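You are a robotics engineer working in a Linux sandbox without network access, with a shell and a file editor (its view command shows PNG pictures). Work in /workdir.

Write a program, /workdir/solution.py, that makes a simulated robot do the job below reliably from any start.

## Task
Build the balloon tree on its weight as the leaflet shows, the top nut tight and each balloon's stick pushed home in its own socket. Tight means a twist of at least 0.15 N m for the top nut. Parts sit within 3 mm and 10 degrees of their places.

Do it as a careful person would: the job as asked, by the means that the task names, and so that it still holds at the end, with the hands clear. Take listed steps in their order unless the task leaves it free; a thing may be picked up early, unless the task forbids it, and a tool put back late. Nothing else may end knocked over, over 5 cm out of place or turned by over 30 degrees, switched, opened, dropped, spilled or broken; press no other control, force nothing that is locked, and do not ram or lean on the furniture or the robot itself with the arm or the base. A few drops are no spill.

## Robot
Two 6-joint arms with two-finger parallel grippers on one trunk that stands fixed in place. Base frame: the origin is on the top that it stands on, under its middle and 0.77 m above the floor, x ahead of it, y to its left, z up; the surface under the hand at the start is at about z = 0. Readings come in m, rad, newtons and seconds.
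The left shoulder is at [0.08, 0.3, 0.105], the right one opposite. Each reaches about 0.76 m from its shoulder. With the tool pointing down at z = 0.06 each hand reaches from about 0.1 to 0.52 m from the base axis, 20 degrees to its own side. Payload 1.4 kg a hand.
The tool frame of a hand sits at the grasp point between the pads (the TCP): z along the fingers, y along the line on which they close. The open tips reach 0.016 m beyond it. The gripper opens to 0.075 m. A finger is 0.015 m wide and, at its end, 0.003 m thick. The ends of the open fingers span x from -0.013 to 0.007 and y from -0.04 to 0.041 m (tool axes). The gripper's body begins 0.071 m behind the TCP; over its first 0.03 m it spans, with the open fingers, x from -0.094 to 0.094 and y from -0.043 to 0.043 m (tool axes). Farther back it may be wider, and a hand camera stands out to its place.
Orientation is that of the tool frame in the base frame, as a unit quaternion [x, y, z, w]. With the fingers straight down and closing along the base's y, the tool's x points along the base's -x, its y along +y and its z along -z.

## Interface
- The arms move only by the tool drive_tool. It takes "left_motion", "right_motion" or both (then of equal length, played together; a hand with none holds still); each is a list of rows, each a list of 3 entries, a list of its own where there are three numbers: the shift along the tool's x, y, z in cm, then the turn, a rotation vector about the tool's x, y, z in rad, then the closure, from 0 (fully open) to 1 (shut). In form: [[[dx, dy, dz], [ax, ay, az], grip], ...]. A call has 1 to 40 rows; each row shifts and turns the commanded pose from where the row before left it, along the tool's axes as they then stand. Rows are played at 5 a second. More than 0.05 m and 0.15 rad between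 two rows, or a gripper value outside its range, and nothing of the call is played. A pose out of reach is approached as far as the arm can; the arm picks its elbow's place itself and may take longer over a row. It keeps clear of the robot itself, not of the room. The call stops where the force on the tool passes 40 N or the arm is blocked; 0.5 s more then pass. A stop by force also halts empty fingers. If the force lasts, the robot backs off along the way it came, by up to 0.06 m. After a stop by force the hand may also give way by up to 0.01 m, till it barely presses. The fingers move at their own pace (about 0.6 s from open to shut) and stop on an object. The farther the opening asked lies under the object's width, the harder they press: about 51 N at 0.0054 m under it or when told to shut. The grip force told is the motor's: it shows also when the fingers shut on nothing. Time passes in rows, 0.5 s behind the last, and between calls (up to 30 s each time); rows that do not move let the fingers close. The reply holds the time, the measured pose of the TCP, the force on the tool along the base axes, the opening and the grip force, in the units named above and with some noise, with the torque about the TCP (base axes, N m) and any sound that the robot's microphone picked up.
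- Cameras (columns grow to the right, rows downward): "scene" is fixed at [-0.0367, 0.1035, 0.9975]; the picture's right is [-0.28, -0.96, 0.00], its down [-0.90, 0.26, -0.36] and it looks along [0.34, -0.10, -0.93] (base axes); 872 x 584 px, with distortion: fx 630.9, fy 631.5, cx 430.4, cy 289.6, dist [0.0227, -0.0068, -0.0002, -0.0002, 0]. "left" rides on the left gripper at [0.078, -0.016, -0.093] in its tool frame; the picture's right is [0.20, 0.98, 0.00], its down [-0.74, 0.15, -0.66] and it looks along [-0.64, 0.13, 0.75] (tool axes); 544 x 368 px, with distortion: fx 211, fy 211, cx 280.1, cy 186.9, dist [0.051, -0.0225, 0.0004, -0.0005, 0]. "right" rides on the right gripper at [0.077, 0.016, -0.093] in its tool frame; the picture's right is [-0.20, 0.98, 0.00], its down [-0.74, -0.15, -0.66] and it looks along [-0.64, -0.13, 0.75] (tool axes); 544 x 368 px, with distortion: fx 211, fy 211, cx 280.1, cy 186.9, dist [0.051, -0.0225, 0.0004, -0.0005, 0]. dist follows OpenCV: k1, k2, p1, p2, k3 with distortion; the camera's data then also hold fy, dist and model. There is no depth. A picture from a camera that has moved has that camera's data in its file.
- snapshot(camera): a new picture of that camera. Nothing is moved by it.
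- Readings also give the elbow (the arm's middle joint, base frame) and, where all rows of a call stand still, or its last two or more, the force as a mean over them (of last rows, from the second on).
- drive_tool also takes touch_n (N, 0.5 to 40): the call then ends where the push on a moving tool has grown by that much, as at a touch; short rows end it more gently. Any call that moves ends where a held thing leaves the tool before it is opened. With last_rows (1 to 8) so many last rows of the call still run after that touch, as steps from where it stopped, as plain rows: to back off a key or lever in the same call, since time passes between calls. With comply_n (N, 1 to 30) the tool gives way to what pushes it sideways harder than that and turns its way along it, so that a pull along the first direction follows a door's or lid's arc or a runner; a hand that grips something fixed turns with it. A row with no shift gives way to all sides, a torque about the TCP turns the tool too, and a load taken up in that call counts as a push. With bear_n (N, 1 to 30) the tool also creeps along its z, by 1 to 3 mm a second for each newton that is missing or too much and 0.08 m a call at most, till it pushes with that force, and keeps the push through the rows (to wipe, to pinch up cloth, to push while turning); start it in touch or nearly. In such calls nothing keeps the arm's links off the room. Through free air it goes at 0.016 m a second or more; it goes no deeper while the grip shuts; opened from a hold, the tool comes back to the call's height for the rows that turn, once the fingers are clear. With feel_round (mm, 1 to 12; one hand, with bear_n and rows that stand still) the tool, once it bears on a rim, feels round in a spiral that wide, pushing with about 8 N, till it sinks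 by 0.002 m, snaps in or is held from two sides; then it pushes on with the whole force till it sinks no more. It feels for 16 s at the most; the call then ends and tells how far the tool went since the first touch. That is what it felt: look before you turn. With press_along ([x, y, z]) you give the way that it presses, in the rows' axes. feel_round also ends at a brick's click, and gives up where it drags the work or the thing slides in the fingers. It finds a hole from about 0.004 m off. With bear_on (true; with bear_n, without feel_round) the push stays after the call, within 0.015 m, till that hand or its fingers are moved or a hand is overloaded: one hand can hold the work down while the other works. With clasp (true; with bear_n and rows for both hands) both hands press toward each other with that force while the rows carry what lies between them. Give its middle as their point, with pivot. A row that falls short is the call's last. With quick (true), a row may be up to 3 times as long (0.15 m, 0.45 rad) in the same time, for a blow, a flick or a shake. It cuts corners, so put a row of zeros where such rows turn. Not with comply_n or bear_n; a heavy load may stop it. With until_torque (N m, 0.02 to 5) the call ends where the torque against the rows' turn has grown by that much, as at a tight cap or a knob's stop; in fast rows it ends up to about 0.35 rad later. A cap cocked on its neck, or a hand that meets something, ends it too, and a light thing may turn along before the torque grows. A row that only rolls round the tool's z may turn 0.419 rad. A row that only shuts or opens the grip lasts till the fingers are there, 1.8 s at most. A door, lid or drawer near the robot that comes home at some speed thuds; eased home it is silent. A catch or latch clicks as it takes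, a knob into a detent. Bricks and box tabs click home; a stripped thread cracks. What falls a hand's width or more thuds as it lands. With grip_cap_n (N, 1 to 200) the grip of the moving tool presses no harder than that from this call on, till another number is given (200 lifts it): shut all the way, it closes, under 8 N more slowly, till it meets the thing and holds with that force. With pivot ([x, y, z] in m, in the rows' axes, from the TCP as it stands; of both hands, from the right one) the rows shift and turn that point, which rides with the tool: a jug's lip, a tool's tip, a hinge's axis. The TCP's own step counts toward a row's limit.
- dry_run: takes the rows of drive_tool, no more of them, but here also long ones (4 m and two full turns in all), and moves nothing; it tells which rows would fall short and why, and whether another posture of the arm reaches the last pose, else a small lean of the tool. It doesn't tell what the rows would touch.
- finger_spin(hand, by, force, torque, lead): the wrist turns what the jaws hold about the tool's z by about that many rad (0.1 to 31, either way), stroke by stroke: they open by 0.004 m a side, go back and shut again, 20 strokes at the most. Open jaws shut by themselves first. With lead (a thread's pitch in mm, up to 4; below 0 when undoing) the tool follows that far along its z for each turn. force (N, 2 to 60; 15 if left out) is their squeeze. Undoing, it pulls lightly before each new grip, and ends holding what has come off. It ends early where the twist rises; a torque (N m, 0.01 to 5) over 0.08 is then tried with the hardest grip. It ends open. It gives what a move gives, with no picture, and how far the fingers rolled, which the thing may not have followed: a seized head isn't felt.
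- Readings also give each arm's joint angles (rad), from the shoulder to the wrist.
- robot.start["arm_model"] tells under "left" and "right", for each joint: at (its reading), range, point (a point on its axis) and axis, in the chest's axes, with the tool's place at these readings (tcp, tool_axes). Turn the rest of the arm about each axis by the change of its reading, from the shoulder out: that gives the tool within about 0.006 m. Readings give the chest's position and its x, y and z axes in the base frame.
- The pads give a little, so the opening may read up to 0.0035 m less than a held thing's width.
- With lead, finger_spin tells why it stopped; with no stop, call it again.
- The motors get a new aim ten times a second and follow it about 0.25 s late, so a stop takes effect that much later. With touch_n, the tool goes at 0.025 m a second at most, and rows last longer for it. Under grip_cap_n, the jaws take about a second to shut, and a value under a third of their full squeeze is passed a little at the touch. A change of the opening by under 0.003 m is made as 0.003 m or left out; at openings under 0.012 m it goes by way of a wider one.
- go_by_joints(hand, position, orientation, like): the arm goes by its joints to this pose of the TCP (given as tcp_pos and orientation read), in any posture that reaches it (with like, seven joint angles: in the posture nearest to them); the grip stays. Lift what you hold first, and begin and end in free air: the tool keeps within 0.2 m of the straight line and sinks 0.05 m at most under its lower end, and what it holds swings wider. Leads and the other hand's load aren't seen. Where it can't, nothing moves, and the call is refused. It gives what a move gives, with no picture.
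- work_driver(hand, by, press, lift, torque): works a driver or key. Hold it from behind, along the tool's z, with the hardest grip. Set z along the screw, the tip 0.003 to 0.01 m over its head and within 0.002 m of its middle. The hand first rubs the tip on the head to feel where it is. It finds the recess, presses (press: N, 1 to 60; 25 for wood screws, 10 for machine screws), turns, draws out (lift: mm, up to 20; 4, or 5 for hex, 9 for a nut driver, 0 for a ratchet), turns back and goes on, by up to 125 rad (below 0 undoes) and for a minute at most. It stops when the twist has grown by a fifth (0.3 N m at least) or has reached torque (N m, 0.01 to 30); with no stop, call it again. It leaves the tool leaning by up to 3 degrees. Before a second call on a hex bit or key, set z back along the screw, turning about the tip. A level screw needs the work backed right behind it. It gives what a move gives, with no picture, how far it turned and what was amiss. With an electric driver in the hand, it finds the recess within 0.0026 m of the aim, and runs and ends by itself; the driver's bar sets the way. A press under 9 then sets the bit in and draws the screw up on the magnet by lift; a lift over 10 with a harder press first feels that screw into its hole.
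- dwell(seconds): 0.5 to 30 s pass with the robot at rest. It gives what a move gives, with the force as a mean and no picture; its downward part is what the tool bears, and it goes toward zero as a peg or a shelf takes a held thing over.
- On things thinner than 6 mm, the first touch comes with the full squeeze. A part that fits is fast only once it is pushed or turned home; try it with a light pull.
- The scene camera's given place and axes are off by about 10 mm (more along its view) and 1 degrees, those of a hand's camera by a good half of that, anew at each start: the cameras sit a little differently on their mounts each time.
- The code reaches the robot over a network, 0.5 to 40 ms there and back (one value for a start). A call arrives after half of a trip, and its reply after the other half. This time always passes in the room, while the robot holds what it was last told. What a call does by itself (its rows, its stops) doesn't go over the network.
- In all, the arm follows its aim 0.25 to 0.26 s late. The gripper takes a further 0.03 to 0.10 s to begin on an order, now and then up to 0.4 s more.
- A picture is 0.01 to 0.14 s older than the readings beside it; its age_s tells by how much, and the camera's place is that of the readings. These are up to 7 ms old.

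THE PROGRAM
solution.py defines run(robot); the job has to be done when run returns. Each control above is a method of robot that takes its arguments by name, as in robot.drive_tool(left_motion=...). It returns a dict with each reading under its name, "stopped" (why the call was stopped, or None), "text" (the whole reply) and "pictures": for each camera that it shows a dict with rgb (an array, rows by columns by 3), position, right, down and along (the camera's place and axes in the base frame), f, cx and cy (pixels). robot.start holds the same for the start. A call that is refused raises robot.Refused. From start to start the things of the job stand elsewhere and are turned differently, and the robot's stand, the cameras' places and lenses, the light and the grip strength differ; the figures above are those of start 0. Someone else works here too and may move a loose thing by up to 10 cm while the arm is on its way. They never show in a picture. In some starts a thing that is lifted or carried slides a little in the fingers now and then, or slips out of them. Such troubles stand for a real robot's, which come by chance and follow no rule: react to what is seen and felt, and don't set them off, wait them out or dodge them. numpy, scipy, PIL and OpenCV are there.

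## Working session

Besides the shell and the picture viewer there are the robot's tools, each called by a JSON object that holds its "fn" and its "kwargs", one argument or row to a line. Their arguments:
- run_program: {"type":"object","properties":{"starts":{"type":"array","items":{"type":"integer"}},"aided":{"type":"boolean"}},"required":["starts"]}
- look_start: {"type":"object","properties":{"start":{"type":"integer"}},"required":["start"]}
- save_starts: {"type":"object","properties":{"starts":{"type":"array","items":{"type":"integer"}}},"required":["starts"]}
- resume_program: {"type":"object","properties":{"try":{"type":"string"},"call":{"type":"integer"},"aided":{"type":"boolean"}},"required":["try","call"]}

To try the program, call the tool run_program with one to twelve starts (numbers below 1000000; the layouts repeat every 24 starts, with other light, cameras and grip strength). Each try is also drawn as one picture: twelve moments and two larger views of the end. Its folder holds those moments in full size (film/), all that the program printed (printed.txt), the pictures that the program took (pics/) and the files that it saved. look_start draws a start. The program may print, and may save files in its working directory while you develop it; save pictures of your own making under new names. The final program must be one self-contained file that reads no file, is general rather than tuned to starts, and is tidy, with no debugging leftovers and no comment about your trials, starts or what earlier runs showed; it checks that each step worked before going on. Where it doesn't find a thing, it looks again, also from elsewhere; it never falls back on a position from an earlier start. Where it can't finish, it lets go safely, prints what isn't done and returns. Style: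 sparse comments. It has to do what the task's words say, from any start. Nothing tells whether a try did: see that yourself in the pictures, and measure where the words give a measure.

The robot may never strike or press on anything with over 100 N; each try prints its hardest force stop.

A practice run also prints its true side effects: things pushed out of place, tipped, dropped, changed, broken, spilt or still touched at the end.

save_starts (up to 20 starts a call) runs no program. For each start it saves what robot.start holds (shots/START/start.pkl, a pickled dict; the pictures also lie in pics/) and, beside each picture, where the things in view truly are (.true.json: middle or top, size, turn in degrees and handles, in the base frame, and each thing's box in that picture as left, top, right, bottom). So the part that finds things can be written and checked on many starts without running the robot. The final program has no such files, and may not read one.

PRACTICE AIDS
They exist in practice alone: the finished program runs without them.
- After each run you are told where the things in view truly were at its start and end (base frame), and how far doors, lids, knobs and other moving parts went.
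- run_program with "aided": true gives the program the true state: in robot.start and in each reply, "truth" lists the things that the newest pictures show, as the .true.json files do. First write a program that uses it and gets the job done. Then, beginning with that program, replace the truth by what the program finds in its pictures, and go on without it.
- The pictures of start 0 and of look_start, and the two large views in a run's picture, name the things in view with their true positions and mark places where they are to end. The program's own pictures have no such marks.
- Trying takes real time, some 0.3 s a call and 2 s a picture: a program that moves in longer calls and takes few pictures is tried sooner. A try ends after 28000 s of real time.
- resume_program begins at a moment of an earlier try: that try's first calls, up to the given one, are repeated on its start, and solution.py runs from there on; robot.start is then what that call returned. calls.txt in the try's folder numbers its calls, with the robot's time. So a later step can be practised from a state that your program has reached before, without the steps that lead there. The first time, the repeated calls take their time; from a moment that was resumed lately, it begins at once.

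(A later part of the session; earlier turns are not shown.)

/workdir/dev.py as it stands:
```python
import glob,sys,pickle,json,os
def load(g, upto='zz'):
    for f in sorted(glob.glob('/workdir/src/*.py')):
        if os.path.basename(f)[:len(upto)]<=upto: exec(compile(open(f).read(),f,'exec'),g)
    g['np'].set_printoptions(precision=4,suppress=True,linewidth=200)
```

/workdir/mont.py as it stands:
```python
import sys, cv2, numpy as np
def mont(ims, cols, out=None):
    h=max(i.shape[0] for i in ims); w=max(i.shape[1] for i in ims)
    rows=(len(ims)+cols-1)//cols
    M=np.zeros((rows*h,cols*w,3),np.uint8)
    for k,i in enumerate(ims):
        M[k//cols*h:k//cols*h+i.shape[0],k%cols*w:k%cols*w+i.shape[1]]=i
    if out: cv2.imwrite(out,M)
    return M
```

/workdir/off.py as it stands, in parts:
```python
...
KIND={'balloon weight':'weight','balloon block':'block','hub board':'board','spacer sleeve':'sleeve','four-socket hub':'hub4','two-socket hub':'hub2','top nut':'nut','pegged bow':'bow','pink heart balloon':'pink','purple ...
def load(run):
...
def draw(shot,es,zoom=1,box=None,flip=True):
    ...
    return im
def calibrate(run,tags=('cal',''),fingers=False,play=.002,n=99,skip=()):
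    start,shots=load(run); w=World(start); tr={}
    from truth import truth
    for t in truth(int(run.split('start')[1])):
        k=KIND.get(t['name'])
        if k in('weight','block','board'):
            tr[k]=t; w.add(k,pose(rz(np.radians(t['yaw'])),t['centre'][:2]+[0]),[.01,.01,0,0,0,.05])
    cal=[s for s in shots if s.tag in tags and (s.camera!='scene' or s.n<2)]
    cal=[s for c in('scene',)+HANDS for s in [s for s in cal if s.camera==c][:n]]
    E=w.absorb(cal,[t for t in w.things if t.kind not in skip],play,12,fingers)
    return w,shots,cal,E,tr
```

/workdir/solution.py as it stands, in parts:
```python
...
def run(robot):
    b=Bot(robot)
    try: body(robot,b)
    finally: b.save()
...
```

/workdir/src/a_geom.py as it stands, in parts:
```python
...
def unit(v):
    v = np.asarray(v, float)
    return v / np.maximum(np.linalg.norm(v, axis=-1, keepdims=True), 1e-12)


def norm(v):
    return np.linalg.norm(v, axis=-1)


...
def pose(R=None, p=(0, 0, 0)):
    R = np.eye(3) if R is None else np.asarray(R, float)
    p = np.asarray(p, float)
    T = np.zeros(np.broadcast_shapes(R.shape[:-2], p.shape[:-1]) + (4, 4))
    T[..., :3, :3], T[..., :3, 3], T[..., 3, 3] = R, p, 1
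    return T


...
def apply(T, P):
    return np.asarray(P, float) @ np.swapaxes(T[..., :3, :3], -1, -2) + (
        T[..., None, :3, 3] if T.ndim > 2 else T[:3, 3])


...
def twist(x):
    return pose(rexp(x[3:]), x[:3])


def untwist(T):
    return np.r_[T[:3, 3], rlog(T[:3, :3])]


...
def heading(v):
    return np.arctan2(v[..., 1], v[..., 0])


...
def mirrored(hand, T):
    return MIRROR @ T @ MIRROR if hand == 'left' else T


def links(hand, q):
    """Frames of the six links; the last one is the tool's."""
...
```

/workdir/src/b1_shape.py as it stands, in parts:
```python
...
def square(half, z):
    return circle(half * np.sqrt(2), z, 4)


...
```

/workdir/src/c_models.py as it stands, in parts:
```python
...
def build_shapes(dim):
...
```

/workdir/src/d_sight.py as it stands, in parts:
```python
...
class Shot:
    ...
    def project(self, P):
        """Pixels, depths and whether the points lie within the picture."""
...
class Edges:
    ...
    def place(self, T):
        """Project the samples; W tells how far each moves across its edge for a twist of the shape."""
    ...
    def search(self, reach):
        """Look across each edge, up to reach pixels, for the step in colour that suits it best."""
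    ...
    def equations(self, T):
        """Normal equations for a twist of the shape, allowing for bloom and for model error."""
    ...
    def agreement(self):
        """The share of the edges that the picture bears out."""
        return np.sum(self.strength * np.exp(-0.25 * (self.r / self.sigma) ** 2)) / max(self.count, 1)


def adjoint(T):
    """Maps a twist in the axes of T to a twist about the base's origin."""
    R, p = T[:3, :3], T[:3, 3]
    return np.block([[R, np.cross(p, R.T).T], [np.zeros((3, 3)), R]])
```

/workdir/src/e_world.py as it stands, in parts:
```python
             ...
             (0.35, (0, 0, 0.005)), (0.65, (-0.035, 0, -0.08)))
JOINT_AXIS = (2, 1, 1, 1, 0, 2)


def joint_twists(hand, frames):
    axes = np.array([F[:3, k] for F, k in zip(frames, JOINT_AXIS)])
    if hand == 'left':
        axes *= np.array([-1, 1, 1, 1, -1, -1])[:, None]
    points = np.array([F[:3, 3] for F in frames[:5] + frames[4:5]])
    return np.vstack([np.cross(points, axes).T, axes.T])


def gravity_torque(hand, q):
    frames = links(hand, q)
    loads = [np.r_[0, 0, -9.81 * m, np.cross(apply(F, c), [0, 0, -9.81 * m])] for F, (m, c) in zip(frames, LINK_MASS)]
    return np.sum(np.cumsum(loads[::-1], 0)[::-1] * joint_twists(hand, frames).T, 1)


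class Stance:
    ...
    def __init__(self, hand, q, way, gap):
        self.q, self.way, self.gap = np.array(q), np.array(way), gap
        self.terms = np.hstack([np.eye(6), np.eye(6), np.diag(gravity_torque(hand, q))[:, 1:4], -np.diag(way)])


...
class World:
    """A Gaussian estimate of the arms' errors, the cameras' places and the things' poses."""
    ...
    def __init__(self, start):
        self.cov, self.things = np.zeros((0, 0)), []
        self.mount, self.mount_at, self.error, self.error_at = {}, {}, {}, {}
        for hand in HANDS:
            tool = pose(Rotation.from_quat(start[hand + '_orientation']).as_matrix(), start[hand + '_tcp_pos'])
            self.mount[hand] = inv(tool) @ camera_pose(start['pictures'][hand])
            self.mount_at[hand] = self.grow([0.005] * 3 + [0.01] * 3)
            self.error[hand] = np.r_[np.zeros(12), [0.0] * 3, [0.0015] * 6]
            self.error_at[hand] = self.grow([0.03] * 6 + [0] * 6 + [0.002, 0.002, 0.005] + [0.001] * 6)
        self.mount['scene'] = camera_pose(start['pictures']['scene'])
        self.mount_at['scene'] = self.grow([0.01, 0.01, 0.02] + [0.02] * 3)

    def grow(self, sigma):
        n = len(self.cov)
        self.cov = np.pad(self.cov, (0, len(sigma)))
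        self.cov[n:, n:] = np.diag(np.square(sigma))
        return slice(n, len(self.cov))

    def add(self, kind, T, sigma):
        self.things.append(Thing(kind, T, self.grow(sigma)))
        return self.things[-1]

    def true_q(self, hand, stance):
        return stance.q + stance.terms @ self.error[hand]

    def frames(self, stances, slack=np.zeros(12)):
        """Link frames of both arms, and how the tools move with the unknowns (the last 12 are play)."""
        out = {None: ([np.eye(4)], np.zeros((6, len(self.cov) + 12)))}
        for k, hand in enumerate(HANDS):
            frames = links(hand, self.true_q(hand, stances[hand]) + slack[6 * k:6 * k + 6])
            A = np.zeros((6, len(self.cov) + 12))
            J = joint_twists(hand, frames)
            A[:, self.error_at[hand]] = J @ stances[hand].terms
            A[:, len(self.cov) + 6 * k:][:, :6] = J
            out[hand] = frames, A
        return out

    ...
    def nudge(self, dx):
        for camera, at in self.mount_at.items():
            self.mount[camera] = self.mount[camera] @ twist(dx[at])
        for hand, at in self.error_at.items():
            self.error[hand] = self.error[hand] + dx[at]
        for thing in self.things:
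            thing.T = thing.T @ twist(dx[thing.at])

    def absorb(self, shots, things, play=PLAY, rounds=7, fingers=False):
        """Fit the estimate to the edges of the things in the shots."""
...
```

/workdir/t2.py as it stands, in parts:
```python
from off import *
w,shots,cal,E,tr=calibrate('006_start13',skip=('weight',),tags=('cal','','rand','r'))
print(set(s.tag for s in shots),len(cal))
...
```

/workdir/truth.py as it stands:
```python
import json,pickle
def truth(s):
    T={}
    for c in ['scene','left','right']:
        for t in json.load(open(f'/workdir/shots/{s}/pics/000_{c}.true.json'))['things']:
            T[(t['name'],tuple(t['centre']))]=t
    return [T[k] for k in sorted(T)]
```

View /workdir/v/a.png

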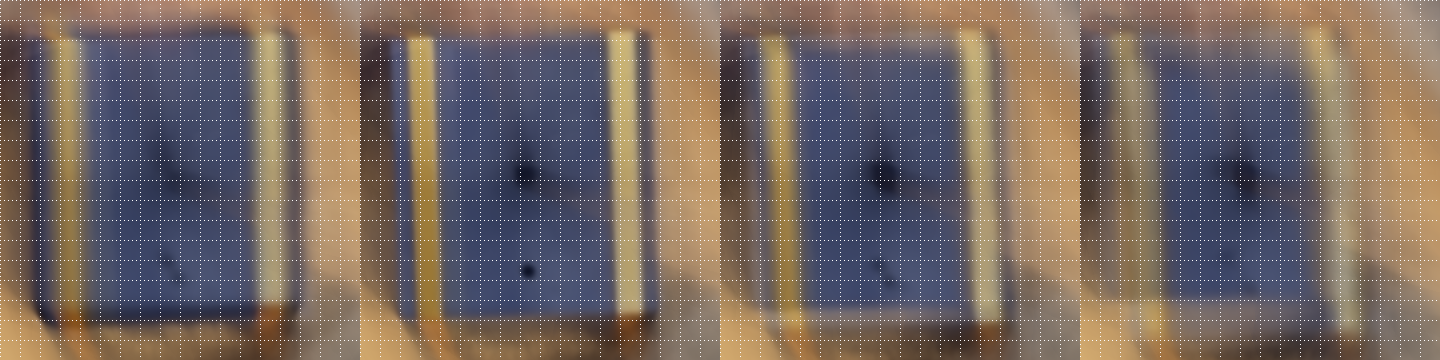

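```bash
cd /workdir && echo '{"wz":35,"rib0":44,"rib1":56,"holey":48}' > dim.json && cat >> off.py <<'EOF'
from scipy.spatial import cKDTree
def dim_eq(kind,items,keys,dim):
    """items: list of (group, Edges, T); returns normal equations for dims with each group's pose free."""
    base=SHAPES[kind]; D=[]
    for k in keys:
        s=build_shapes({**dim,k:dim[k]+.02})[kind](); F=lambda s:np.c_[s.P,(s.T[:,:,None]*s.T[:,None,:]).reshape(-1,9)*.003]
        j=cKDTree(F(s)).query(F(base))[1]; d=s.P[j]-base.P; d-=s.T[j]*np.sum(d*s.T[j],1)[:,None]; d[norm(d)>1e-4]=0; D.append(d/.02)
    D=np.array(D); m=len(keys); H=np.zeros((m+1,m+1)); b=np.zeros(m+1); G={}
    for g,e,T in items:
        Jd=np.einsum('knc,nc->nk',D[:,e.i]@T[:3,:3].T,e.W[:,:3])
        w=e.trust/e.sigma**2/(1+(e.r/(2*e.sigma))**2)**1.5
        J=np.c_[Jd,e.rim*1.0,e.W@adjoint(T),e.W[:,:3]*3e-4,e.rim*.15]; h=J.T@(J*w[:,None]); c=J.T@(w*e.r); n=m+7
        K=h[:n,n:]@np.linalg.inv(h[n:,n:]+np.eye(4)); a=G.setdefault(g,[0,0]); a[0]=a[0]+h[:n,:n]-K@h[n:,:n]; a[1]=a[1]+c[:n]-K@c[n:]
    for g,(h,c) in G.items():
        n=m+1; K=h[:n,n:]@np.linalg.inv(h[n:,n:]+np.diag(1/np.square(g[1])))
        H+=h[:n,:n]-K@h[n:,:n]; b+=c[:n]-K@c[n:]
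    return H,b
def dim_step(kinds,items,keys,dim,sig=1.0):
    H=np.eye(len(keys)+1)/sig**2; H[-1,-1]=1/.1**2; b=0
    for kind in kinds:
        h,c=dim_eq(kind,[i for i in items if i[1].shape is SHAPES[kind]],keys,dim); H=H+h; b=b+c
    d=np.linalg.solve(H,b)
    for k,v in zip(keys,d): dim[k]=round(float(dim[k]+v),3)
    for kind in kinds: SHAPES[kind]=build_shapes(dim)[kind]()
    return ' '.join('%s %.2f±%.2f'%(k,dim[k],s) for k,s in zip(keys,np.sqrt(np.diag(np.linalg.inv(H)))))+' bias %.2f'%d[-1]
def save_dim(dim,keys):
    d=json.load(open('/workdir/dim.json')); d.update({k:dim[k] for k in keys}); json.dump(d,open('/workdir/dim.json','w'))
def zoomed(s,es,P,half,out=300):
    uv,d,_=s.project(np.array([P])); hw=half*s.f[0]/d[0]
    return draw(s,es,out/2/hw,(uv[0],hw))[:out-1,:out-1]
EOF
cat > t3.py <<'EOF'
from off import *
dim=dict(DIM); keys='wx wy wz rib0 rib1 rod rodz stud studz holey hole'.split()
for it in range(4):
    items=[]; ims=[]
    for run in('008_start23','008_start5','008_start8'):
        w,shots,cal,E,tr=calibrate(run); wt=[t for t in w.things if t.kind=='weight'][0]
        cl=[s for s in shots if 'weight' in s.tag]
        for s in cl: E.update(w.absorb([s],w.things,.002))
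        items+=[((run,(.01,.01,1e-4,1e-3,1e-3,.1)),e,wt.T) for (s,k),e in E.items() if k is wt]
        ims+=[zoomed(s,[E[s,wt]],apply(wt.T,[0,0,.11]),.025) for s in cl[:4] if (s,wt) in E]
        if it==3: print([(t.kind,(t.T[:2,3]-tr[t.kind]['centre'][:2]).round(4),round(np.degrees(heading(t.T[:3,0]))-tr[t.kind]['yaw'],1)) for t in w.things])
    print(dim_step(['weight'],items,keys,dim))
save_dim(dim,keys); mont(ims[:10],5,'v/a.png')
EOF
python3 t3.py
```

```text
wx 64.96±0.03 wy 70.11±0.03 wz 34.89±0.06 rib0 43.82±0.03 rib1 56.48±0.03 rod 4.96±0.01 rodz 115.97±0.07 stud 4.01±0.02 studz 127.82±0.07 holey 48.13±0.07 hole 3.31±0.05 bias -0.11
wx 64.95±0.03 wy 70.12±0.03 wz 34.84±0.06 rib0 43.81±0.03 rib1 56.56±0.02 rod 4.92±0.01 rodz 115.94±0.07 stud 4.03±0.02 studz 127.67±0.07 holey 48.22±0.05 hole 3.53±0.03 bias -0.11
wx 64.96±0.03 wy 70.13±0.03 wz 34.81±0.06 rib0 43.81±0.03 rib1 56.59±0.02 rod 4.91±0.01 rodz 115.91±0.06 stud 4.05±0.02 studz 127.55±0.07 holey 48.24±0.04 hole 3.58±0.03 bias -0.11
[('block', array([ 0.0093, -0.008 ]), np.float64(-1.5)), ('weight', array([ 0.0036, -0.0068]), np.float64(-1.2)), ('board', array([-0.0029, -0.0082]), np.float64(-1.5))]
[('block', array([ 0.0112, -0.0054]), np.float64(-1.2)), ('weight', array([ 0.0081, -0.0065]), np.float64(-1.2)), ('board', array([ 0.0046, -0.0067]), np.float64(-0.6))]
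[('block', array([ 0.0082, -0.0029]), np.float64(-0.0)), ('weight', array([ 0.0061, -0.0014]), np.float64(-0.7)), ('board', array([ 0.0031, -0.0032]), np.float64(-0.4))]
wx 64.96±0.03 wy 70.13±0.03 wz 34.80±0.06 rib0 43.82±0.03 rib1 56.59±0.02 rod 4.90±0.01 rodz 115.89±0.06 stud 4.06±0.02 studz 127.46±0.07 holey 48.25±0.04 hole 3.58±0.03 bias -0.11
```

View /workdir/v/a.png

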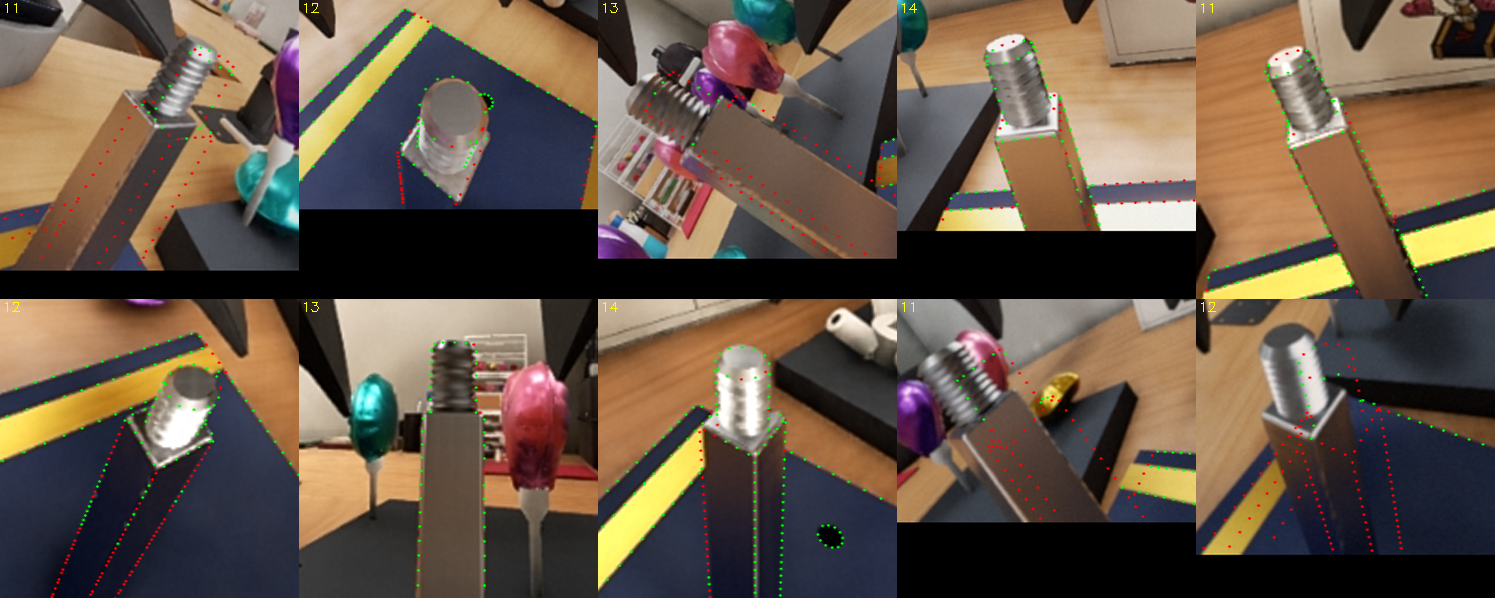

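```bash
cd /workdir && cat > t4.py <<'EOF'
from off import *
from truth import truth
out={}
for run in('006_start13','006_start6','006_start18'):
    start,shots=load(run); w=World(start); tr={}
    for t in truth(int(run.split('start')[1])):
        k=KIND.get(t['name'])
        if k in('weight','block','board'): w.add(k,pose(rz(np.radians(t['yaw'])),t['centre'][:2]+[0]),[3e-4,3e-4,0,0,0,.005])
    shots=[s for s in shots if s.camera!='scene']; cov=w.cov.copy()
    for play in(.006,.01):
        w.cov=cov.copy(); E=w.absorb(shots,w.things,play,12)
    for h in HANDS:
        rows=[]
        for s in shots:
            if s.camera!=h: continue
            H=np.zeros((6,6)); b=np.zeros(6); ag=[]
            for th in w.things:
                if (s,th) in E: e=E[s,th]; e.place(th.T); e.search(1.5); a,c=e.equations(th.T); H+=a; b+=c; ag.append((e.agreement()*e.count,e.count))
            if not ag: continue
            ag=np.sum(ag,0); A=-adjoint(s.C)
            if ag[0]/ag[1]>.45: rows.append((s.stance[h].q,s.stance[h].way,s.C,A.T@H@A,A.T@b))
        k=HANDS.index(h); print(run,h,len(rows),w.error[h][:6],np.std([s.slack[6*k:6*k+6] for s in shots if s.camera==h],0))
        out[run,h]=(rows,World(start).mount[h])
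pickle.dump(out,open('cams.pkl','wb'))
EOF
python3 t4.py
cat > t5.py <<'EOF'
from off import *
out=pickle.load(open('cams.pkl','rb'))
def chain(h,q,p):
    T=pose(None,BASE)@twist(p['base'])@pose(rz(q[0]))@pose(None,[.02+p['len'][0],0,0])@pose(rx(p['skew'][0]))@pose(ry(q[1]))@pose(None,[0,0,UPPER+p['len'][1]])@pose(rx(p['skew'][1])@rz(p['skew'][2]))@pose(ry(q[2]))
    T=T@pose(None,FOREARM+[0,p['len'][4],p['len'][2]])@pose(rx(p['skew'][3])@rz(p['skew'][4]))@pose(ry(q[3]))@pose(None,[0,0,WRIST+p['len'][3]])@pose(rz(p['skew'][5]))@pose(rx(q[4]-PI/2))@pose(ry(p['skew'][6]))@pose(rz(q[5]))@pose(None,TCP)
    return mirrored(h,T)
SIG=dict(off=[.04]*6,mount=[.005]*3+[.01]*3,way=[.003]*6,flex=[.005,.005,.02,.02,.02],base=[.01]*3+[.02]*3,len=[.004]*5,skew=[.02]*7,gain=[.02]*6)
def fit(key,use,play=.0007):
    rows,M=out[key]; h=key[1]; G=[gravity_torque(h,r[0]) for r in rows]; Ls=[]
    for q,way,C,H,b in rows:
        J=np.linalg.inv(adjoint(C))@joint_twists(h,links(h,q)); H=H+np.eye(6)*1e1; S=np.linalg.inv(H)+J@J.T*play**2; Ls.append((np.linalg.cholesky(np.linalg.inv(S)).T,np.linalg.solve(H,b)))
    def un(x):
        p={k:np.zeros(len(v)) for k,v in SIG.items()}; i=0
        for k in use: n=len(SIG[k]); p[k]=x[i:i+n]*SIG[k]; i+=n
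        return p
    def res(x):
        p=un(x); r=[x]
        for (q,way,C,H,b),g,(L,m) in zip(rows,G,Ls):
            T=chain(h,q+p['off']-p['way']*way+np.r_[0,p['flex']]*g+p['gain']*(q-[0,0,1.5,1,1.57,0]),p)@M@twist(p['mount']); r.append(L@(untwist(inv(C)@T)-m))
        return np.concatenate(r)
    r=optimize.least_squares(res,np.zeros(sum(len(SIG[k]) for k in use)),loss='soft_l1',f_scale=2,max_nfev=12)
    return r.cost*2/len(rows),un(r.x)
b=['off','mount','way','flex']
for use in(b,b+['base'],b+['len'],b+['skew'],b+['gain']):
    R=[fit(k,use) for k in out]; print(use[-1],np.round([r[0] for r in R],1))
    for r in R: print('    ',r[1][use[-1]])
EOF
python3 t5.py
```

```text
006_start13 left 35 [-0.0155  0.0263 -0.0204  0.0538  0.0118 -0.0132] [0.0048 0.0042 0.0101 0.0081 0.0047 0.0059]
006_start13 right 36 [ 0.0089 -0.0074  0.0145 -0.0171  0.0088 -0.0038] [0.0043 0.0023 0.0028 0.0022 0.0053 0.0024]
006_start6 left 30 [-0.0159 -0.0214  0.0211 -0.007  -0.0272  0.061 ] [0.003  0.0018 0.002  0.0029 0.0025 0.0028]
006_start6 right 34 [-0.0056 -0.014   0.0213 -0.0209 -0.0213 -0.012 ] [0.0049 0.0033 0.0025 0.0023 0.004  0.0036]
006_start18 left 33 [-0.0019 -0.015   0.0201 -0.02   -0.0108  0.0096] [0.0052 0.0018 0.0022 0.0026 0.0054 0.0037]
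006_start18 right 36 [-0.0098  0.0258 -0.0388  0.062   0.0153  0.0017] [0.0057 0.0041 0.0093 0.0068 0.0034 0.0077]
flex [37.  17.4  9.5 15.8 13.2 44. ]
     [-0.0021  0.002   0.0094 -0.0139  0.0038]
     [ 0.0007 -0.0039  0.0076 -0.0068 -0.0184]
     [0.002  0.0002 0.0049 0.0137 0.0203]
     [ 0.0014 -0.0065  0.0142 -0.0001 -0.0079]
     [ 0.0012 -0.0043  0.0068  0.0001  0.0217]
     [-0.0029  0.002   0.009  -0.0049 -0.0084]
base [3.7 4.  5.4 5.  4.4 4.5]
     [ 0.0131  0.0017 -0.0037  0.0048 -0.0264 -0.001 ]
     [ 0.0007 -0.0021 -0.0011  0.0016 -0.0311  0.0013]
     [-0.0011 -0.0041 -0.0018  0.0002 -0.0026 -0.0011]
     [-0.0009 -0.0028 -0.0018 -0.0051 -0.021  -0.0014]
     [ 0.0002 -0.0034  0.0003  0.0013 -0.0178  0.0003]
     [ 0.0113  0.0027 -0.0042  0.0011 -0.019  -0.0016]
len [30.4 17.1  7.  15.1 12.6 35.3]
     [ 0.0103 -0.0004  0.0002 -0.0038 -0.002 ]
     [-0.001   0.0002  0.0016  0.002   0.0001]
     [-0.0008  0.0012 -0.0015  0.0036 -0.0019]
     [0.0005 0.0011 0.001  0.0046 0.0003]
     [ 0.     -0.0007  0.0004  0.0028 -0.0007]
     [ 0.0107  0.0001  0.0016 -0.0003  0.0001]
skew [34.7 16.   7.6 14.1 12.1 40.9]
     [ 0.0015 -0.0027 -0.0043 -0.0079  0.0058 -0.0061 -0.0032]
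     [-0.0033 -0.001   0.002   0.0016 -0.0034  0.0018 -0.0054]
     [ 0.0068 -0.0014  0.0017 -0.0007 -0.0017 -0.0005  0.0008]
     [-0.0063 -0.001   0.0032  0.0001 -0.0026 -0.     -0.004 ]
     [-0.0008 -0.004  -0.0034 -0.0036 -0.0046  0.0045 -0.004 ]
     [ 0.0025  0.0002  0.0146 -0.0099  0.0016  0.0159 -0.0027]
gain [35.5 16.5  8.9 13.5 11.7 39.5]
     [-0.0069 -0.016  -0.0027 -0.024   0.0089 -0.0008]
     [ 0.0063 -0.0027 -0.0004  0.0033  0.0149 -0.0009]
     [ 0.0029  0.0096  0.0071  0.003  -0.004  -0.0004]
     [ 0.0077  0.0035  0.0035  0.014   0.0066 -0.0013]
     [ 0.0056 -0.0041 -0.0022  0.0102 -0.0019 -0.0014]
     [-0.0116 -0.03   -0.0085  0.0208 -0.0164 -0.0034]
```

```bash
cd /workdir && python3 - <<'EOF'
import re
s=open('src/e_world.py').read()
s=s.replace("""        self.mount, self.mount_at, self.error, self.error_at = {}, {}, {}, {}
""","""        self.mount, self.mount_at, self.error, self.error_at, self.foot, self.foot_at = {}, {}, {}, {}, {}, {}
""")
s=s.replace("""        self.mount['scene'] = camera_pose""","""            self.foot[hand] = links(hand, np.zeros(6))[0] @ pose(ry(-0.017))
            self.foot_at[hand] = self.grow([0.007, 0.004, 0.004, 0.005, 0.013, 0.002])
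        self.mount['scene'] = camera_pose""")
s=s.replace("""    def true_q(self, hand, stance):
        return stance.q + stance.terms @ self.error[hand]
""","""    def stand(self, hand):
        \"\"\"Takes poses from the arm's own frame to where they truly are.\"\"\"
        return self.foot[hand] @ mirrored(hand, pose(None, -BASE))

    def true_q(self, hand, stance):
        return stance.q + stance.terms @ self.error[hand]
""")
s=s.replace("""            frames = links(hand, self.true_q(hand, stances[hand]) + slack[6 * k:6 * k + 6])
            A = np.zeros((6, len(self.cov) + 12))
""","""            frames = list(self.stand(hand) @ links(hand, self.true_q(hand, stances[hand]) + slack[6 * k:6 * k + 6]))
            A = np.zeros((6, len(self.cov) + 12))
            A[:, self.foot_at[hand]] = adjoint(self.foot[hand])
""")
s=s.replace("""            self.error[hand] = self.error[hand] + dx[at]
""","""            self.error[hand] = self.error[hand] + dx[at]
            self.foot[hand] = self.foot[hand] @ twist(dx[self.foot_at[hand]])
""")
open('src/e_world.py','w').write(s)
EOF
sed -i 's/for play in(.006,.01)/for play in(.002,.003)/; s/print(run,h,len(rows),w.error\[h\]\[:6\]/print(run,h,len(rows),untwist(w.stand(h))[3:]/' t4.py && python3 t4.py && python3 - <<'EOF'
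s=open('/workdir/t5.py').read().split("b=['off'")[0]
exec(s)
b=['off','mount','way','flex','base']
for use,play in((b,.0007),(b,.0003),([k for k in b if k!='flex'],.0003),([k for k in b if k!='way'],.0003),(b+['len'],.0003),(b+['skew'],.0003),(b+['gain'],.0003)):
    R=[fit(k,use,play) for k in out]; print(use,play,np.round([r[0] for r in R],1))
    if use==b and play<.0005:
        for k in use:
            print(k); print(np.array([r[1][k] for r in R]))
EOF
```

```text
006_start13 left 36 [-0.0071 -0.0236 -0.0003] [0.0008 0.0007 0.0008 0.0011 0.0016 0.0008]
006_start13 right 36 [-0.0004 -0.028  -0.    ] [0.001  0.0008 0.0005 0.0008 0.0013 0.0008]
006_start6 left 30 [ 0.0024 -0.0008  0.    ] [0.0011 0.0005 0.0006 0.0007 0.0012 0.001 ]
006_start6 right 34 [-0.0056 -0.0199 -0.0001] [0.0009 0.001  0.0008 0.001  0.0009 0.001 ]
006_start18 left 33 [ 0.0001 -0.017   0.    ] [0.0009 0.0008 0.0006 0.0011 0.0015 0.0008]
006_start18 right 36 [ 0.0015 -0.0163  0.    ] [0.0011 0.0008 0.0005 0.001  0.001  0.0009]
['off', 'mount', 'way', 'flex', 'base'] 0.0007 [3.7 3.7 5.2 4.6 3.9 4.3]
['off', 'mount', 'way', 'flex', 'base'] 0.0003 [ 8.4  7.7 11.7  9.3  8.7 17.7]
off
[[ 0.0007  0.0162  0.0013  0.0608  0.0094 -0.0002]
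 [ 0.0002  0.0212 -0.0073 -0.0056 -0.0016 -0.003 ]
 [-0.0005 -0.0008 -0.0304  0.0145 -0.0228  0.075 ]
 [-0.0093  0.0142 -0.0059 -0.0057 -0.0336 -0.0105]
 [-0.0034  0.0043  0.0128 -0.0132 -0.0167  0.016 ]
 [ 0.0004 -0.0002  0.0156  0.0413  0.0114  0.0072]]
mount
[[ 0.0015 -0.0046  0.0081  0.0078  0.005   0.0033]
 [ 0.001   0.      0.0007  0.0054  0.0043  0.0028]
 [-0.0015 -0.003  -0.0042 -0.0009  0.0083  0.0034]
 [-0.0009 -0.0075 -0.0034 -0.0048 -0.0007 -0.0011]
 [ 0.0019 -0.      0.0048 -0.0012  0.003  -0.0001]
 [-0.0026  0.0034  0.0043 -0.0002 -0.002   0.0008]]
way
[[ 0.0031  0.0009  0.0004 -0.      0.0017  0.0012]
 [ 0.0032  0.0009  0.0002  0.0007  0.0019  0.001 ]
 [ 0.0024  0.0006  0.0006  0.0008  0.0022  0.0023]
 [ 0.0023  0.0008  0.0001  0.0006  0.0024  0.0023]
 [ 0.0026  0.0004  0.0006  0.0009  0.0014  0.0013]
 [ 0.0017  0.0003  0.0003 -0.0002  0.0007  0.0007]]
flex
[[ 0.0007  0.0003  0.0076  0.0182  0.0218]
 [ 0.0009  0.0014  0.0046  0.0179  0.0057]
 [ 0.0005  0.0034  0.0008  0.0115  0.0212]
 [ 0.0009 -0.0002  0.0084  0.0103  0.0318]
 [ 0.0009 -0.001   0.0075  0.021   0.0096]
 [ 0.0003  0.0003  0.0092 -0.0003  0.0009]]
base
[[ 0.0151 -0.0001 -0.003   0.0039 -0.026   0.0002]
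 [-0.0014 -0.0007 -0.0009  0.0017 -0.0323  0.    ]
 [ 0.0003 -0.0054 -0.0039  0.0001 -0.0037 -0.0001]
 [-0.0028 -0.0016 -0.002  -0.005  -0.0224 -0.0023]
 [-0.0014 -0.0024  0.0003  0.0025 -0.0193 -0.0008]
 [ 0.0137  0.0014 -0.0013 -0.0036 -0.0117  0.0001]]
['off', 'mount', 'way', 'base'] 0.0003 [25.  11.2 12.9 11.6 11.7 11.8]
['off', 'mount', 'flex', 'base'] 0.0003 [22.6 21.5 21.7 18.5 18.  22.3]
['off', 'mount', 'way', 'flex', 'base', 'len'] 0.0003 [ 8.2  7.4 11.2  8.8  8.6  8.6]
['off', 'mount', 'way', 'flex', 'base', 'skew'] 0.0003 [14.4  7.2 11.3  9.   8.6  8.9]
['off', 'mount', 'way', 'flex', 'base', 'gain'] 0.0003 [12.7  6.9 11.   8.4  8.5 11.5]
```

```bash
cd /workdir && python3 - <<'EOF'
s=open('src/e_world.py').read()
s=s.replace("[:, 1:4], -np.diag(way)","[:, 1:], -np.diag(way)")
s=s.replace("np.r_[np.zeros(12), [0.0] * 3, [0.0015] * 6]","np.r_[np.zeros(12), FLEX, BACKLASH]")
s=s.replace("[0.03] * 6 + [0] * 6 + [0.002, 0.002, 0.005] + [0.001] * 6","np.r_[[0.022] * 6, [0] * 6, 0.7 * FLEX, 0.4 * BACKLASH]")
s=s.replace("JOINT_AXIS = (2, 1, 1, 1, 0, 2)\n","JOINT_AXIS = (2, 1, 1, 1, 0, 2)\nFLEX = np.array([0.0007, 0.0012, 0.007, 0.012, 0.015])\nBACKLASH = np.array([0.0026, 0.0007, 0.0005, 0.0006, 0.0018, 0.0015])\n")
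s=s.replace("pose(ry(-0.017))","pose(ry(-0.019))").replace("[0.007, 0.004, 0.004, 0.005, 0.013, 0.002]","[0.008, 0.004, 0.003, 0.005, 0.012, 0.002]")
s=s.replace("[0.005] * 3 + [0.01] * 3","[0.0045] * 3 + [0.007] * 3")
open('src/e_world.py','w').write(s)
s=open('off.py').read()
s=s.replace("[.01,.01,0,0,0,.05])","[pin,pin,0,0,0,pin*10])").replace("skip=())","skip=(),pin=.0005)").replace("play=.002,n=99","play=.001,n=99")
s+='''
LEN=dict(pink=.138,purple=.138,teal=.145,star=.131)
def truth_pose(t):
    k=KIND[t['name']]; c=np.array(t['centre']); R=rz(np.radians(t['yaw']))
    if k in LEN: return pose(R,c-[0,0,LEN[k]/2]) if t['tilt']<8 else None
    if t['tilt']>8: return None
    return pose(R,c-[0,0,dict(sleeve=0,nut=0,hub4=.0135,hub2=.013,bow=.0065)[k]])
def add_upright(w,run,kinds=None):
    from truth import truth
    for t in truth(int(run.split('start')[1])):
        k=KIND.get(t['name'])
        if k and k not in('weight','block','board') and (kinds is None or k in kinds) and truth_pose(t) is not None:
            w.add(k,truth_pose(t),[.001]*3+[.03,.03,.03])
'''
open('off.py','w').write(s)
EOF
python3 t3.py | tail -4
cat > t6.py <<'EOF'
from off import *
dim=dict(DIM); keys='sr sb sh hr hh hb kr kb lowt lowr lowz lowa stt str stz sta twot twor twoz klen'.split()
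W=[]
for run in('009_start2','009_start3','009_start4','007_start23'):
    w,shots,cal,E,tr=calibrate(run); add_upright(w,run)
    W.append((run,w,[s for s in shots if any(k in s.tag for k in('hub','sleeve')) and s.camera=='right'],w.cov.copy()))
for it in range(7):
    items=[]; ims=[]
    for run,w,cl,cov in W:
        for t in w.things: t.shape=SHAPES[t.kind]
        w.cov=cov.copy(); E=w.absorb(cl,[t for t in w.things if t.kind in('hub4','hub2','sleeve','board','weight')],.002)
        items+=[(((run,k.at.start),(.01,.01,.01,.1,.1,.1)),e,k.T) for (s,k),e in E.items() if e.scale.mean()>1100]
        ims+=[zoomed(s,[e],apply(k.T,k.shape.middle),.042,260) for (s,k),e in E.items() if KIND[s.tag]==k.kind and k.kind!='sleeve' and e.count>100]
    r=dim_step(['hub4','hub2','sleeve'],items,keys,dim,2)
    if it%3==0: print(r)
save_dim(dim,keys); mont(ims[:18],6,'v/b.png')
EOF
python3 t6.py
```

```text
[('block', array([ 0.0001, -0.    ]), np.float64(-0.0)), ('weight', array([0.0001, 0.    ]), np.float64(0.3)), ('board', array([-0.0001, -0.0001]), np.float64(-0.1))]
[('block', array([-0.0002,  0.0004]), np.float64(-0.2)), ('weight', array([ 0.0003, -0.0001]), np.float64(-0.3)), ('board', array([-0.    , -0.0003]), np.float64(0.3))]
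[('block', array([-0.0001, -0.0004]), np.float64(0.5)), ('weight', array([0.0003, 0.0007]), np.float64(-0.3)), ('board', array([-0.0002, -0.0003]), np.float64(0.1))]
wx 64.87±0.02 wy 70.02±0.03 wz 34.75±0.06 rib0 43.80±0.02 rib1 56.52±0.02 rod 4.88±0.01 rodz 115.71±0.06 stud 4.08±0.02 studz 127.11±0.07 holey 48.14±0.04 hole 3.57±0.03 bias -0.11
sr 10.98±0.02 sb 7.55±0.02 sh 23.14±0.05 hr 14.02±0.01 hh 16.32±0.07 hb 5.21±0.02 kr 6.48±0.01 kb 3.25±0.02 lowt 55.01±0.12 lowr 32.57±0.03 lowz 20.87±0.08 lowa 45.16±0.04 stt 34.51±0.25 str 27.28±0.05 stz 24.19±0.08 sta 44.62±0.06 twot 34.97±0.12 twor 31.83±0.03 twoz 22.27±0.08 klen 19.56±0.05 bias 0.02
sr 10.99±0.02 sb 7.53±0.02 sh 23.18±0.05 hr 14.00±0.01 hh 17.35±0.04 hb 5.15±0.02 kr 6.96±0.01 kb 3.31±0.01 lowt 51.95±0.12 lowr 31.85±0.02 lowz 21.56±0.05 lowa 45.00±0.03 stt 32.56±0.23 str 27.62±0.04 stz 25.11±0.06 sta 44.45±0.05 twot 33.69±0.12 twor 31.55±0.02 twoz 21.01±0.04 klen 18.70±0.05 bias -0.03
sr 10.99±0.02 sb 7.52±0.02 sh 23.16±0.05 hr 14.01±0.01 hh 17.38±0.03 hb 5.13±0.02 kr 7.12±0.01 kb 3.29±0.01 lowt 50.40±0.10 lowr 31.72±0.02 lowz 21.55±0.05 lowa 44.93±0.03 stt 32.35±0.21 str 28.20±0.04 stz 24.73±0.05 sta 44.76±0.05 twot 32.05±0.09 twor 31.43±0.02 twoz 20.78±0.04 klen 19.09±0.05 bias -0.05
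```

View /workdir/v/b.png

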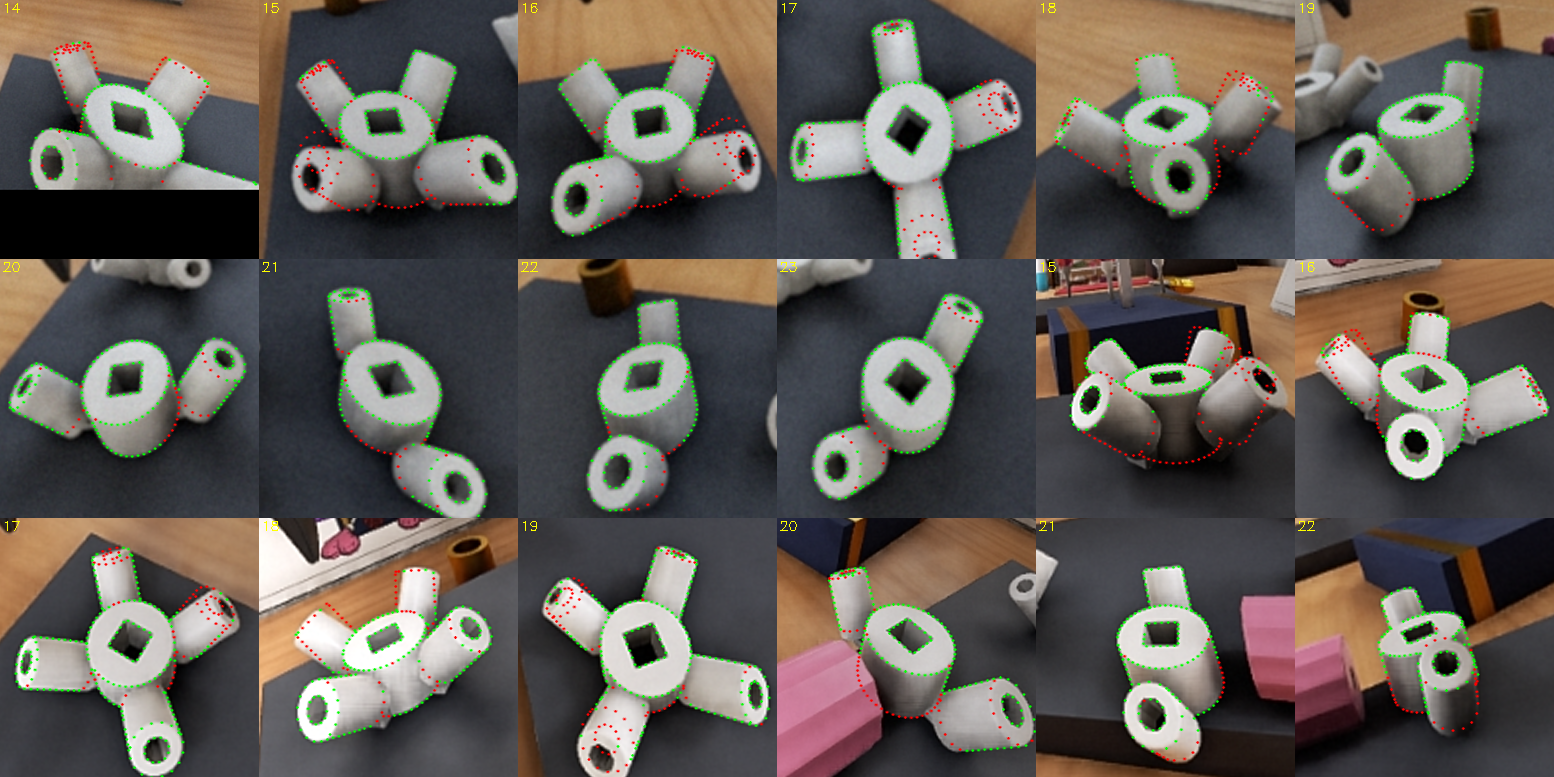

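```bash
cd /workdir && python3 - <<'EOF'
import json
d=json.load(open('dim.json')); d.update(lowt=50,stt=50,str=31.8,stz=21.5,lowr=31.8,lowz=21.5,sta=45,lowa=45,hh=17.5); json.dump(d,open('dim.json','w'))
EOF
python3 t6.py
```

```text
sr 10.99±0.02 sb 7.52±0.02 sh 23.19±0.05 hr 14.01±0.01 hh 17.42±0.03 hb 5.14±0.01 kr 7.14±0.01 kb 3.29±0.01 lowt 50.23±0.10 lowr 31.74±0.02 lowz 21.56±0.05 lowa 44.96±0.03 stt 50.42±0.13 str 31.78±0.03 stz 21.55±0.05 sta 44.95±0.03 twot 31.98±0.09 twor 31.44±0.02 twoz 20.78±0.04 klen 19.32±0.05 bias -0.04
sr 10.99±0.02 sb 7.52±0.02 sh 23.17±0.05 hr 14.01±0.01 hh 17.39±0.03 hb 5.13±0.01 kr 7.14±0.01 kb 3.29±0.01 lowt 50.20±0.10 lowr 31.71±0.02 lowz 21.58±0.05 lowa 44.95±0.03 stt 50.45±0.13 str 31.76±0.03 stz 21.54±0.05 sta 44.93±0.03 twot 31.94±0.09 twor 31.43±0.02 twoz 20.78±0.04 klen 19.94±0.05 bias -0.04
sr 10.99±0.02 sb 7.52±0.02 sh 23.17±0.05 hr 14.00±0.01 hh 17.39±0.03 hb 5.13±0.01 kr 7.14±0.01 kb 3.29±0.01 lowt 50.21±0.10 lowr 31.70±0.02 lowz 21.57±0.05 lowa 44.95±0.03 stt 50.49±0.13 str 31.75±0.03 stz 21.54±0.05 sta 44.93±0.03 twot 31.91±0.09 twor 31.42±0.02 twoz 20.79±0.04 klen 21.12±0.06 bias -0.05
```

View /workdir/v/b.png

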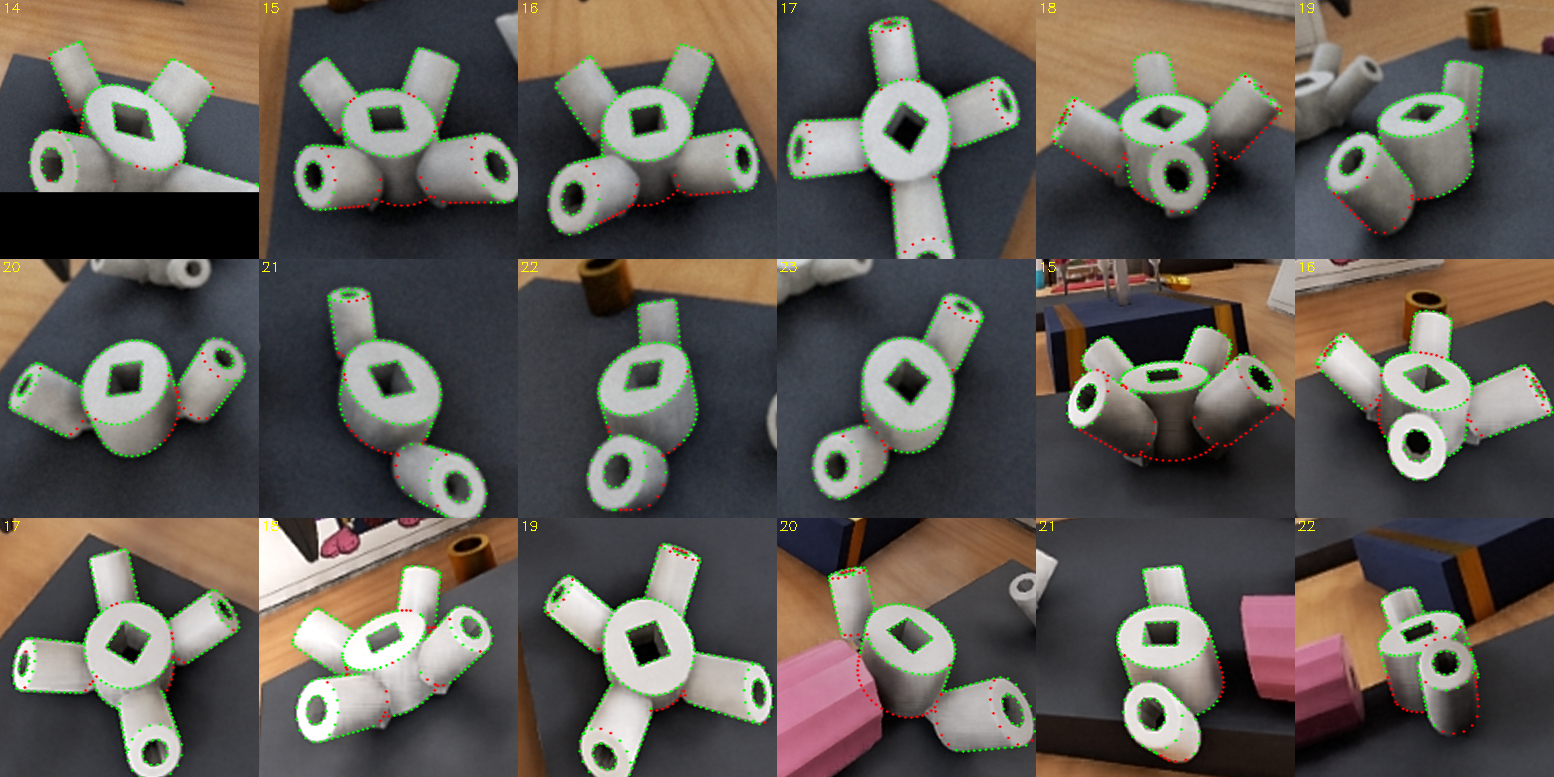

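```bash
cd /workdir && python3 - <<'EOF'
import json
d=json.load(open('dim.json')); d.update(lowt=50,stt=50,str=31.75,stz=21.6,lowr=31.75,lowz=21.6,sta=45,lowa=45,hh=17.5,twot=32,klen=21,wz=35,wx=65,wy=70,rodz=116,studz=127.6,rod=4.9,stud=4,sr=11,sb=7.5,sh=23.1,hr=14); json.dump(d,open('dim.json','w'))
EOF
cat > t7.py <<'EOF'
from off import *
dim=dict(DIM); keys='stick stickl cup cup0 cup1 hc rc rr rh sc sr0 sr1 hx1 hz1 hx2 hz2 hx3 hz3 hx4 hz4 hx5 hz5 hx6 hz6 hx7 hz7 hz8 hz0'.split()
W=[]
for run in('009_start2','009_start3','009_start4','006_start13','008_start23'):
    w,shots,cal,E,tr=calibrate(run); add_upright(w,run,LEN)
    cl=[s for s in shots if s.camera=='left' and (s.tag in('cal','') or 'balloon' in s.tag)][:14]
    W.append((run,w,cl,w.cov.copy()))
for it in range(8):
    items=[]; ims=[]
    for run,w,cl,cov in W:
        for t in w.things: t.shape=SHAPES[t.kind]
        w.cov=cov.copy(); E=w.absorb(cl,w.things,.001)
        items+=[(((run,k.at.start),(.002,.002,.0003,.03,.03,.1)),e,k.T) for (s,k),e in E.items() if e.scale.mean()>700]
        ims+=[(k.kind,-e.count*(.2+abs(unit(s.C[:3,3]-k.T[:3,3]-[0,0,.1])@k.T[:3,1])),zoomed(s,[e],apply(k.T,[0,0,.08]),.07,300)) for (s,k),e in E.items() if k.kind in LEN and it==7]
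    r=dim_step(list(LEN),items,keys,dim,2)
    if it%7==0: print(r)
save_dim(dim,keys); mont([i[2] for k in LEN for i in sorted([i for i in ims if i[0]==k],key=lambda i:i[1])[:4 if k in('teal','star') else 2]],4,'v/b.png')
EOF
python3 t7.py
```

```text
stick 2.62±0.04 stickl 49.95±0.16 cup 6.09±0.06 cup0 58.12±0.24 cup1 64.14±0.21 hc 105.14±0.33 rc 107.45±0.16 rr 38.85±0.11 rh 38.08±0.12 sc 95.78±0.75 sr0 38.84±0.52 sr1 24.34±0.42 hx1 11.94±1.02 hz1 76.95±0.95 hx2 29.99±0.49 hz2 94.91±0.68 hx3 38.83±0.22 hz3 107.82±0.54 hx4 40.00±0.17 hz4 121.41±0.47 hx5 32.90±0.24 hz5 133.81±0.24 hx6 21.24±0.48 hz6 138.08±0.18 hx7 9.50±0.51 hz7 134.78±0.35 hz8 125.20±0.21 hz0 64.49±0.20 bias 0.22
stick 2.37±0.04 stickl 51.73±0.15 cup 7.68±0.06 cup0 61.03±0.18 cup1 61.11±0.16 hc 105.03±0.30 rc 104.75±0.13 rr 40.28±0.08 rh 39.61±0.10 sc 92.89±0.74 sr0 41.72±0.50 sr1 25.78±0.41 hx1 11.39±2.00 hz1 77.87±2.00 hx2 36.38±0.48 hz2 103.37±0.57 hx3 41.22±0.14 hz3 112.31±0.41 hx4 41.16±0.13 hz4 123.30±0.34 hx5 34.91±0.25 hz5 133.02±0.24 hx6 21.30±0.39 hz6 138.23±0.16 hx7 7.15±0.24 hz7 133.99±0.25 hz8 122.22±0.28 hz0 65.62±0.16 bias 0.24
```

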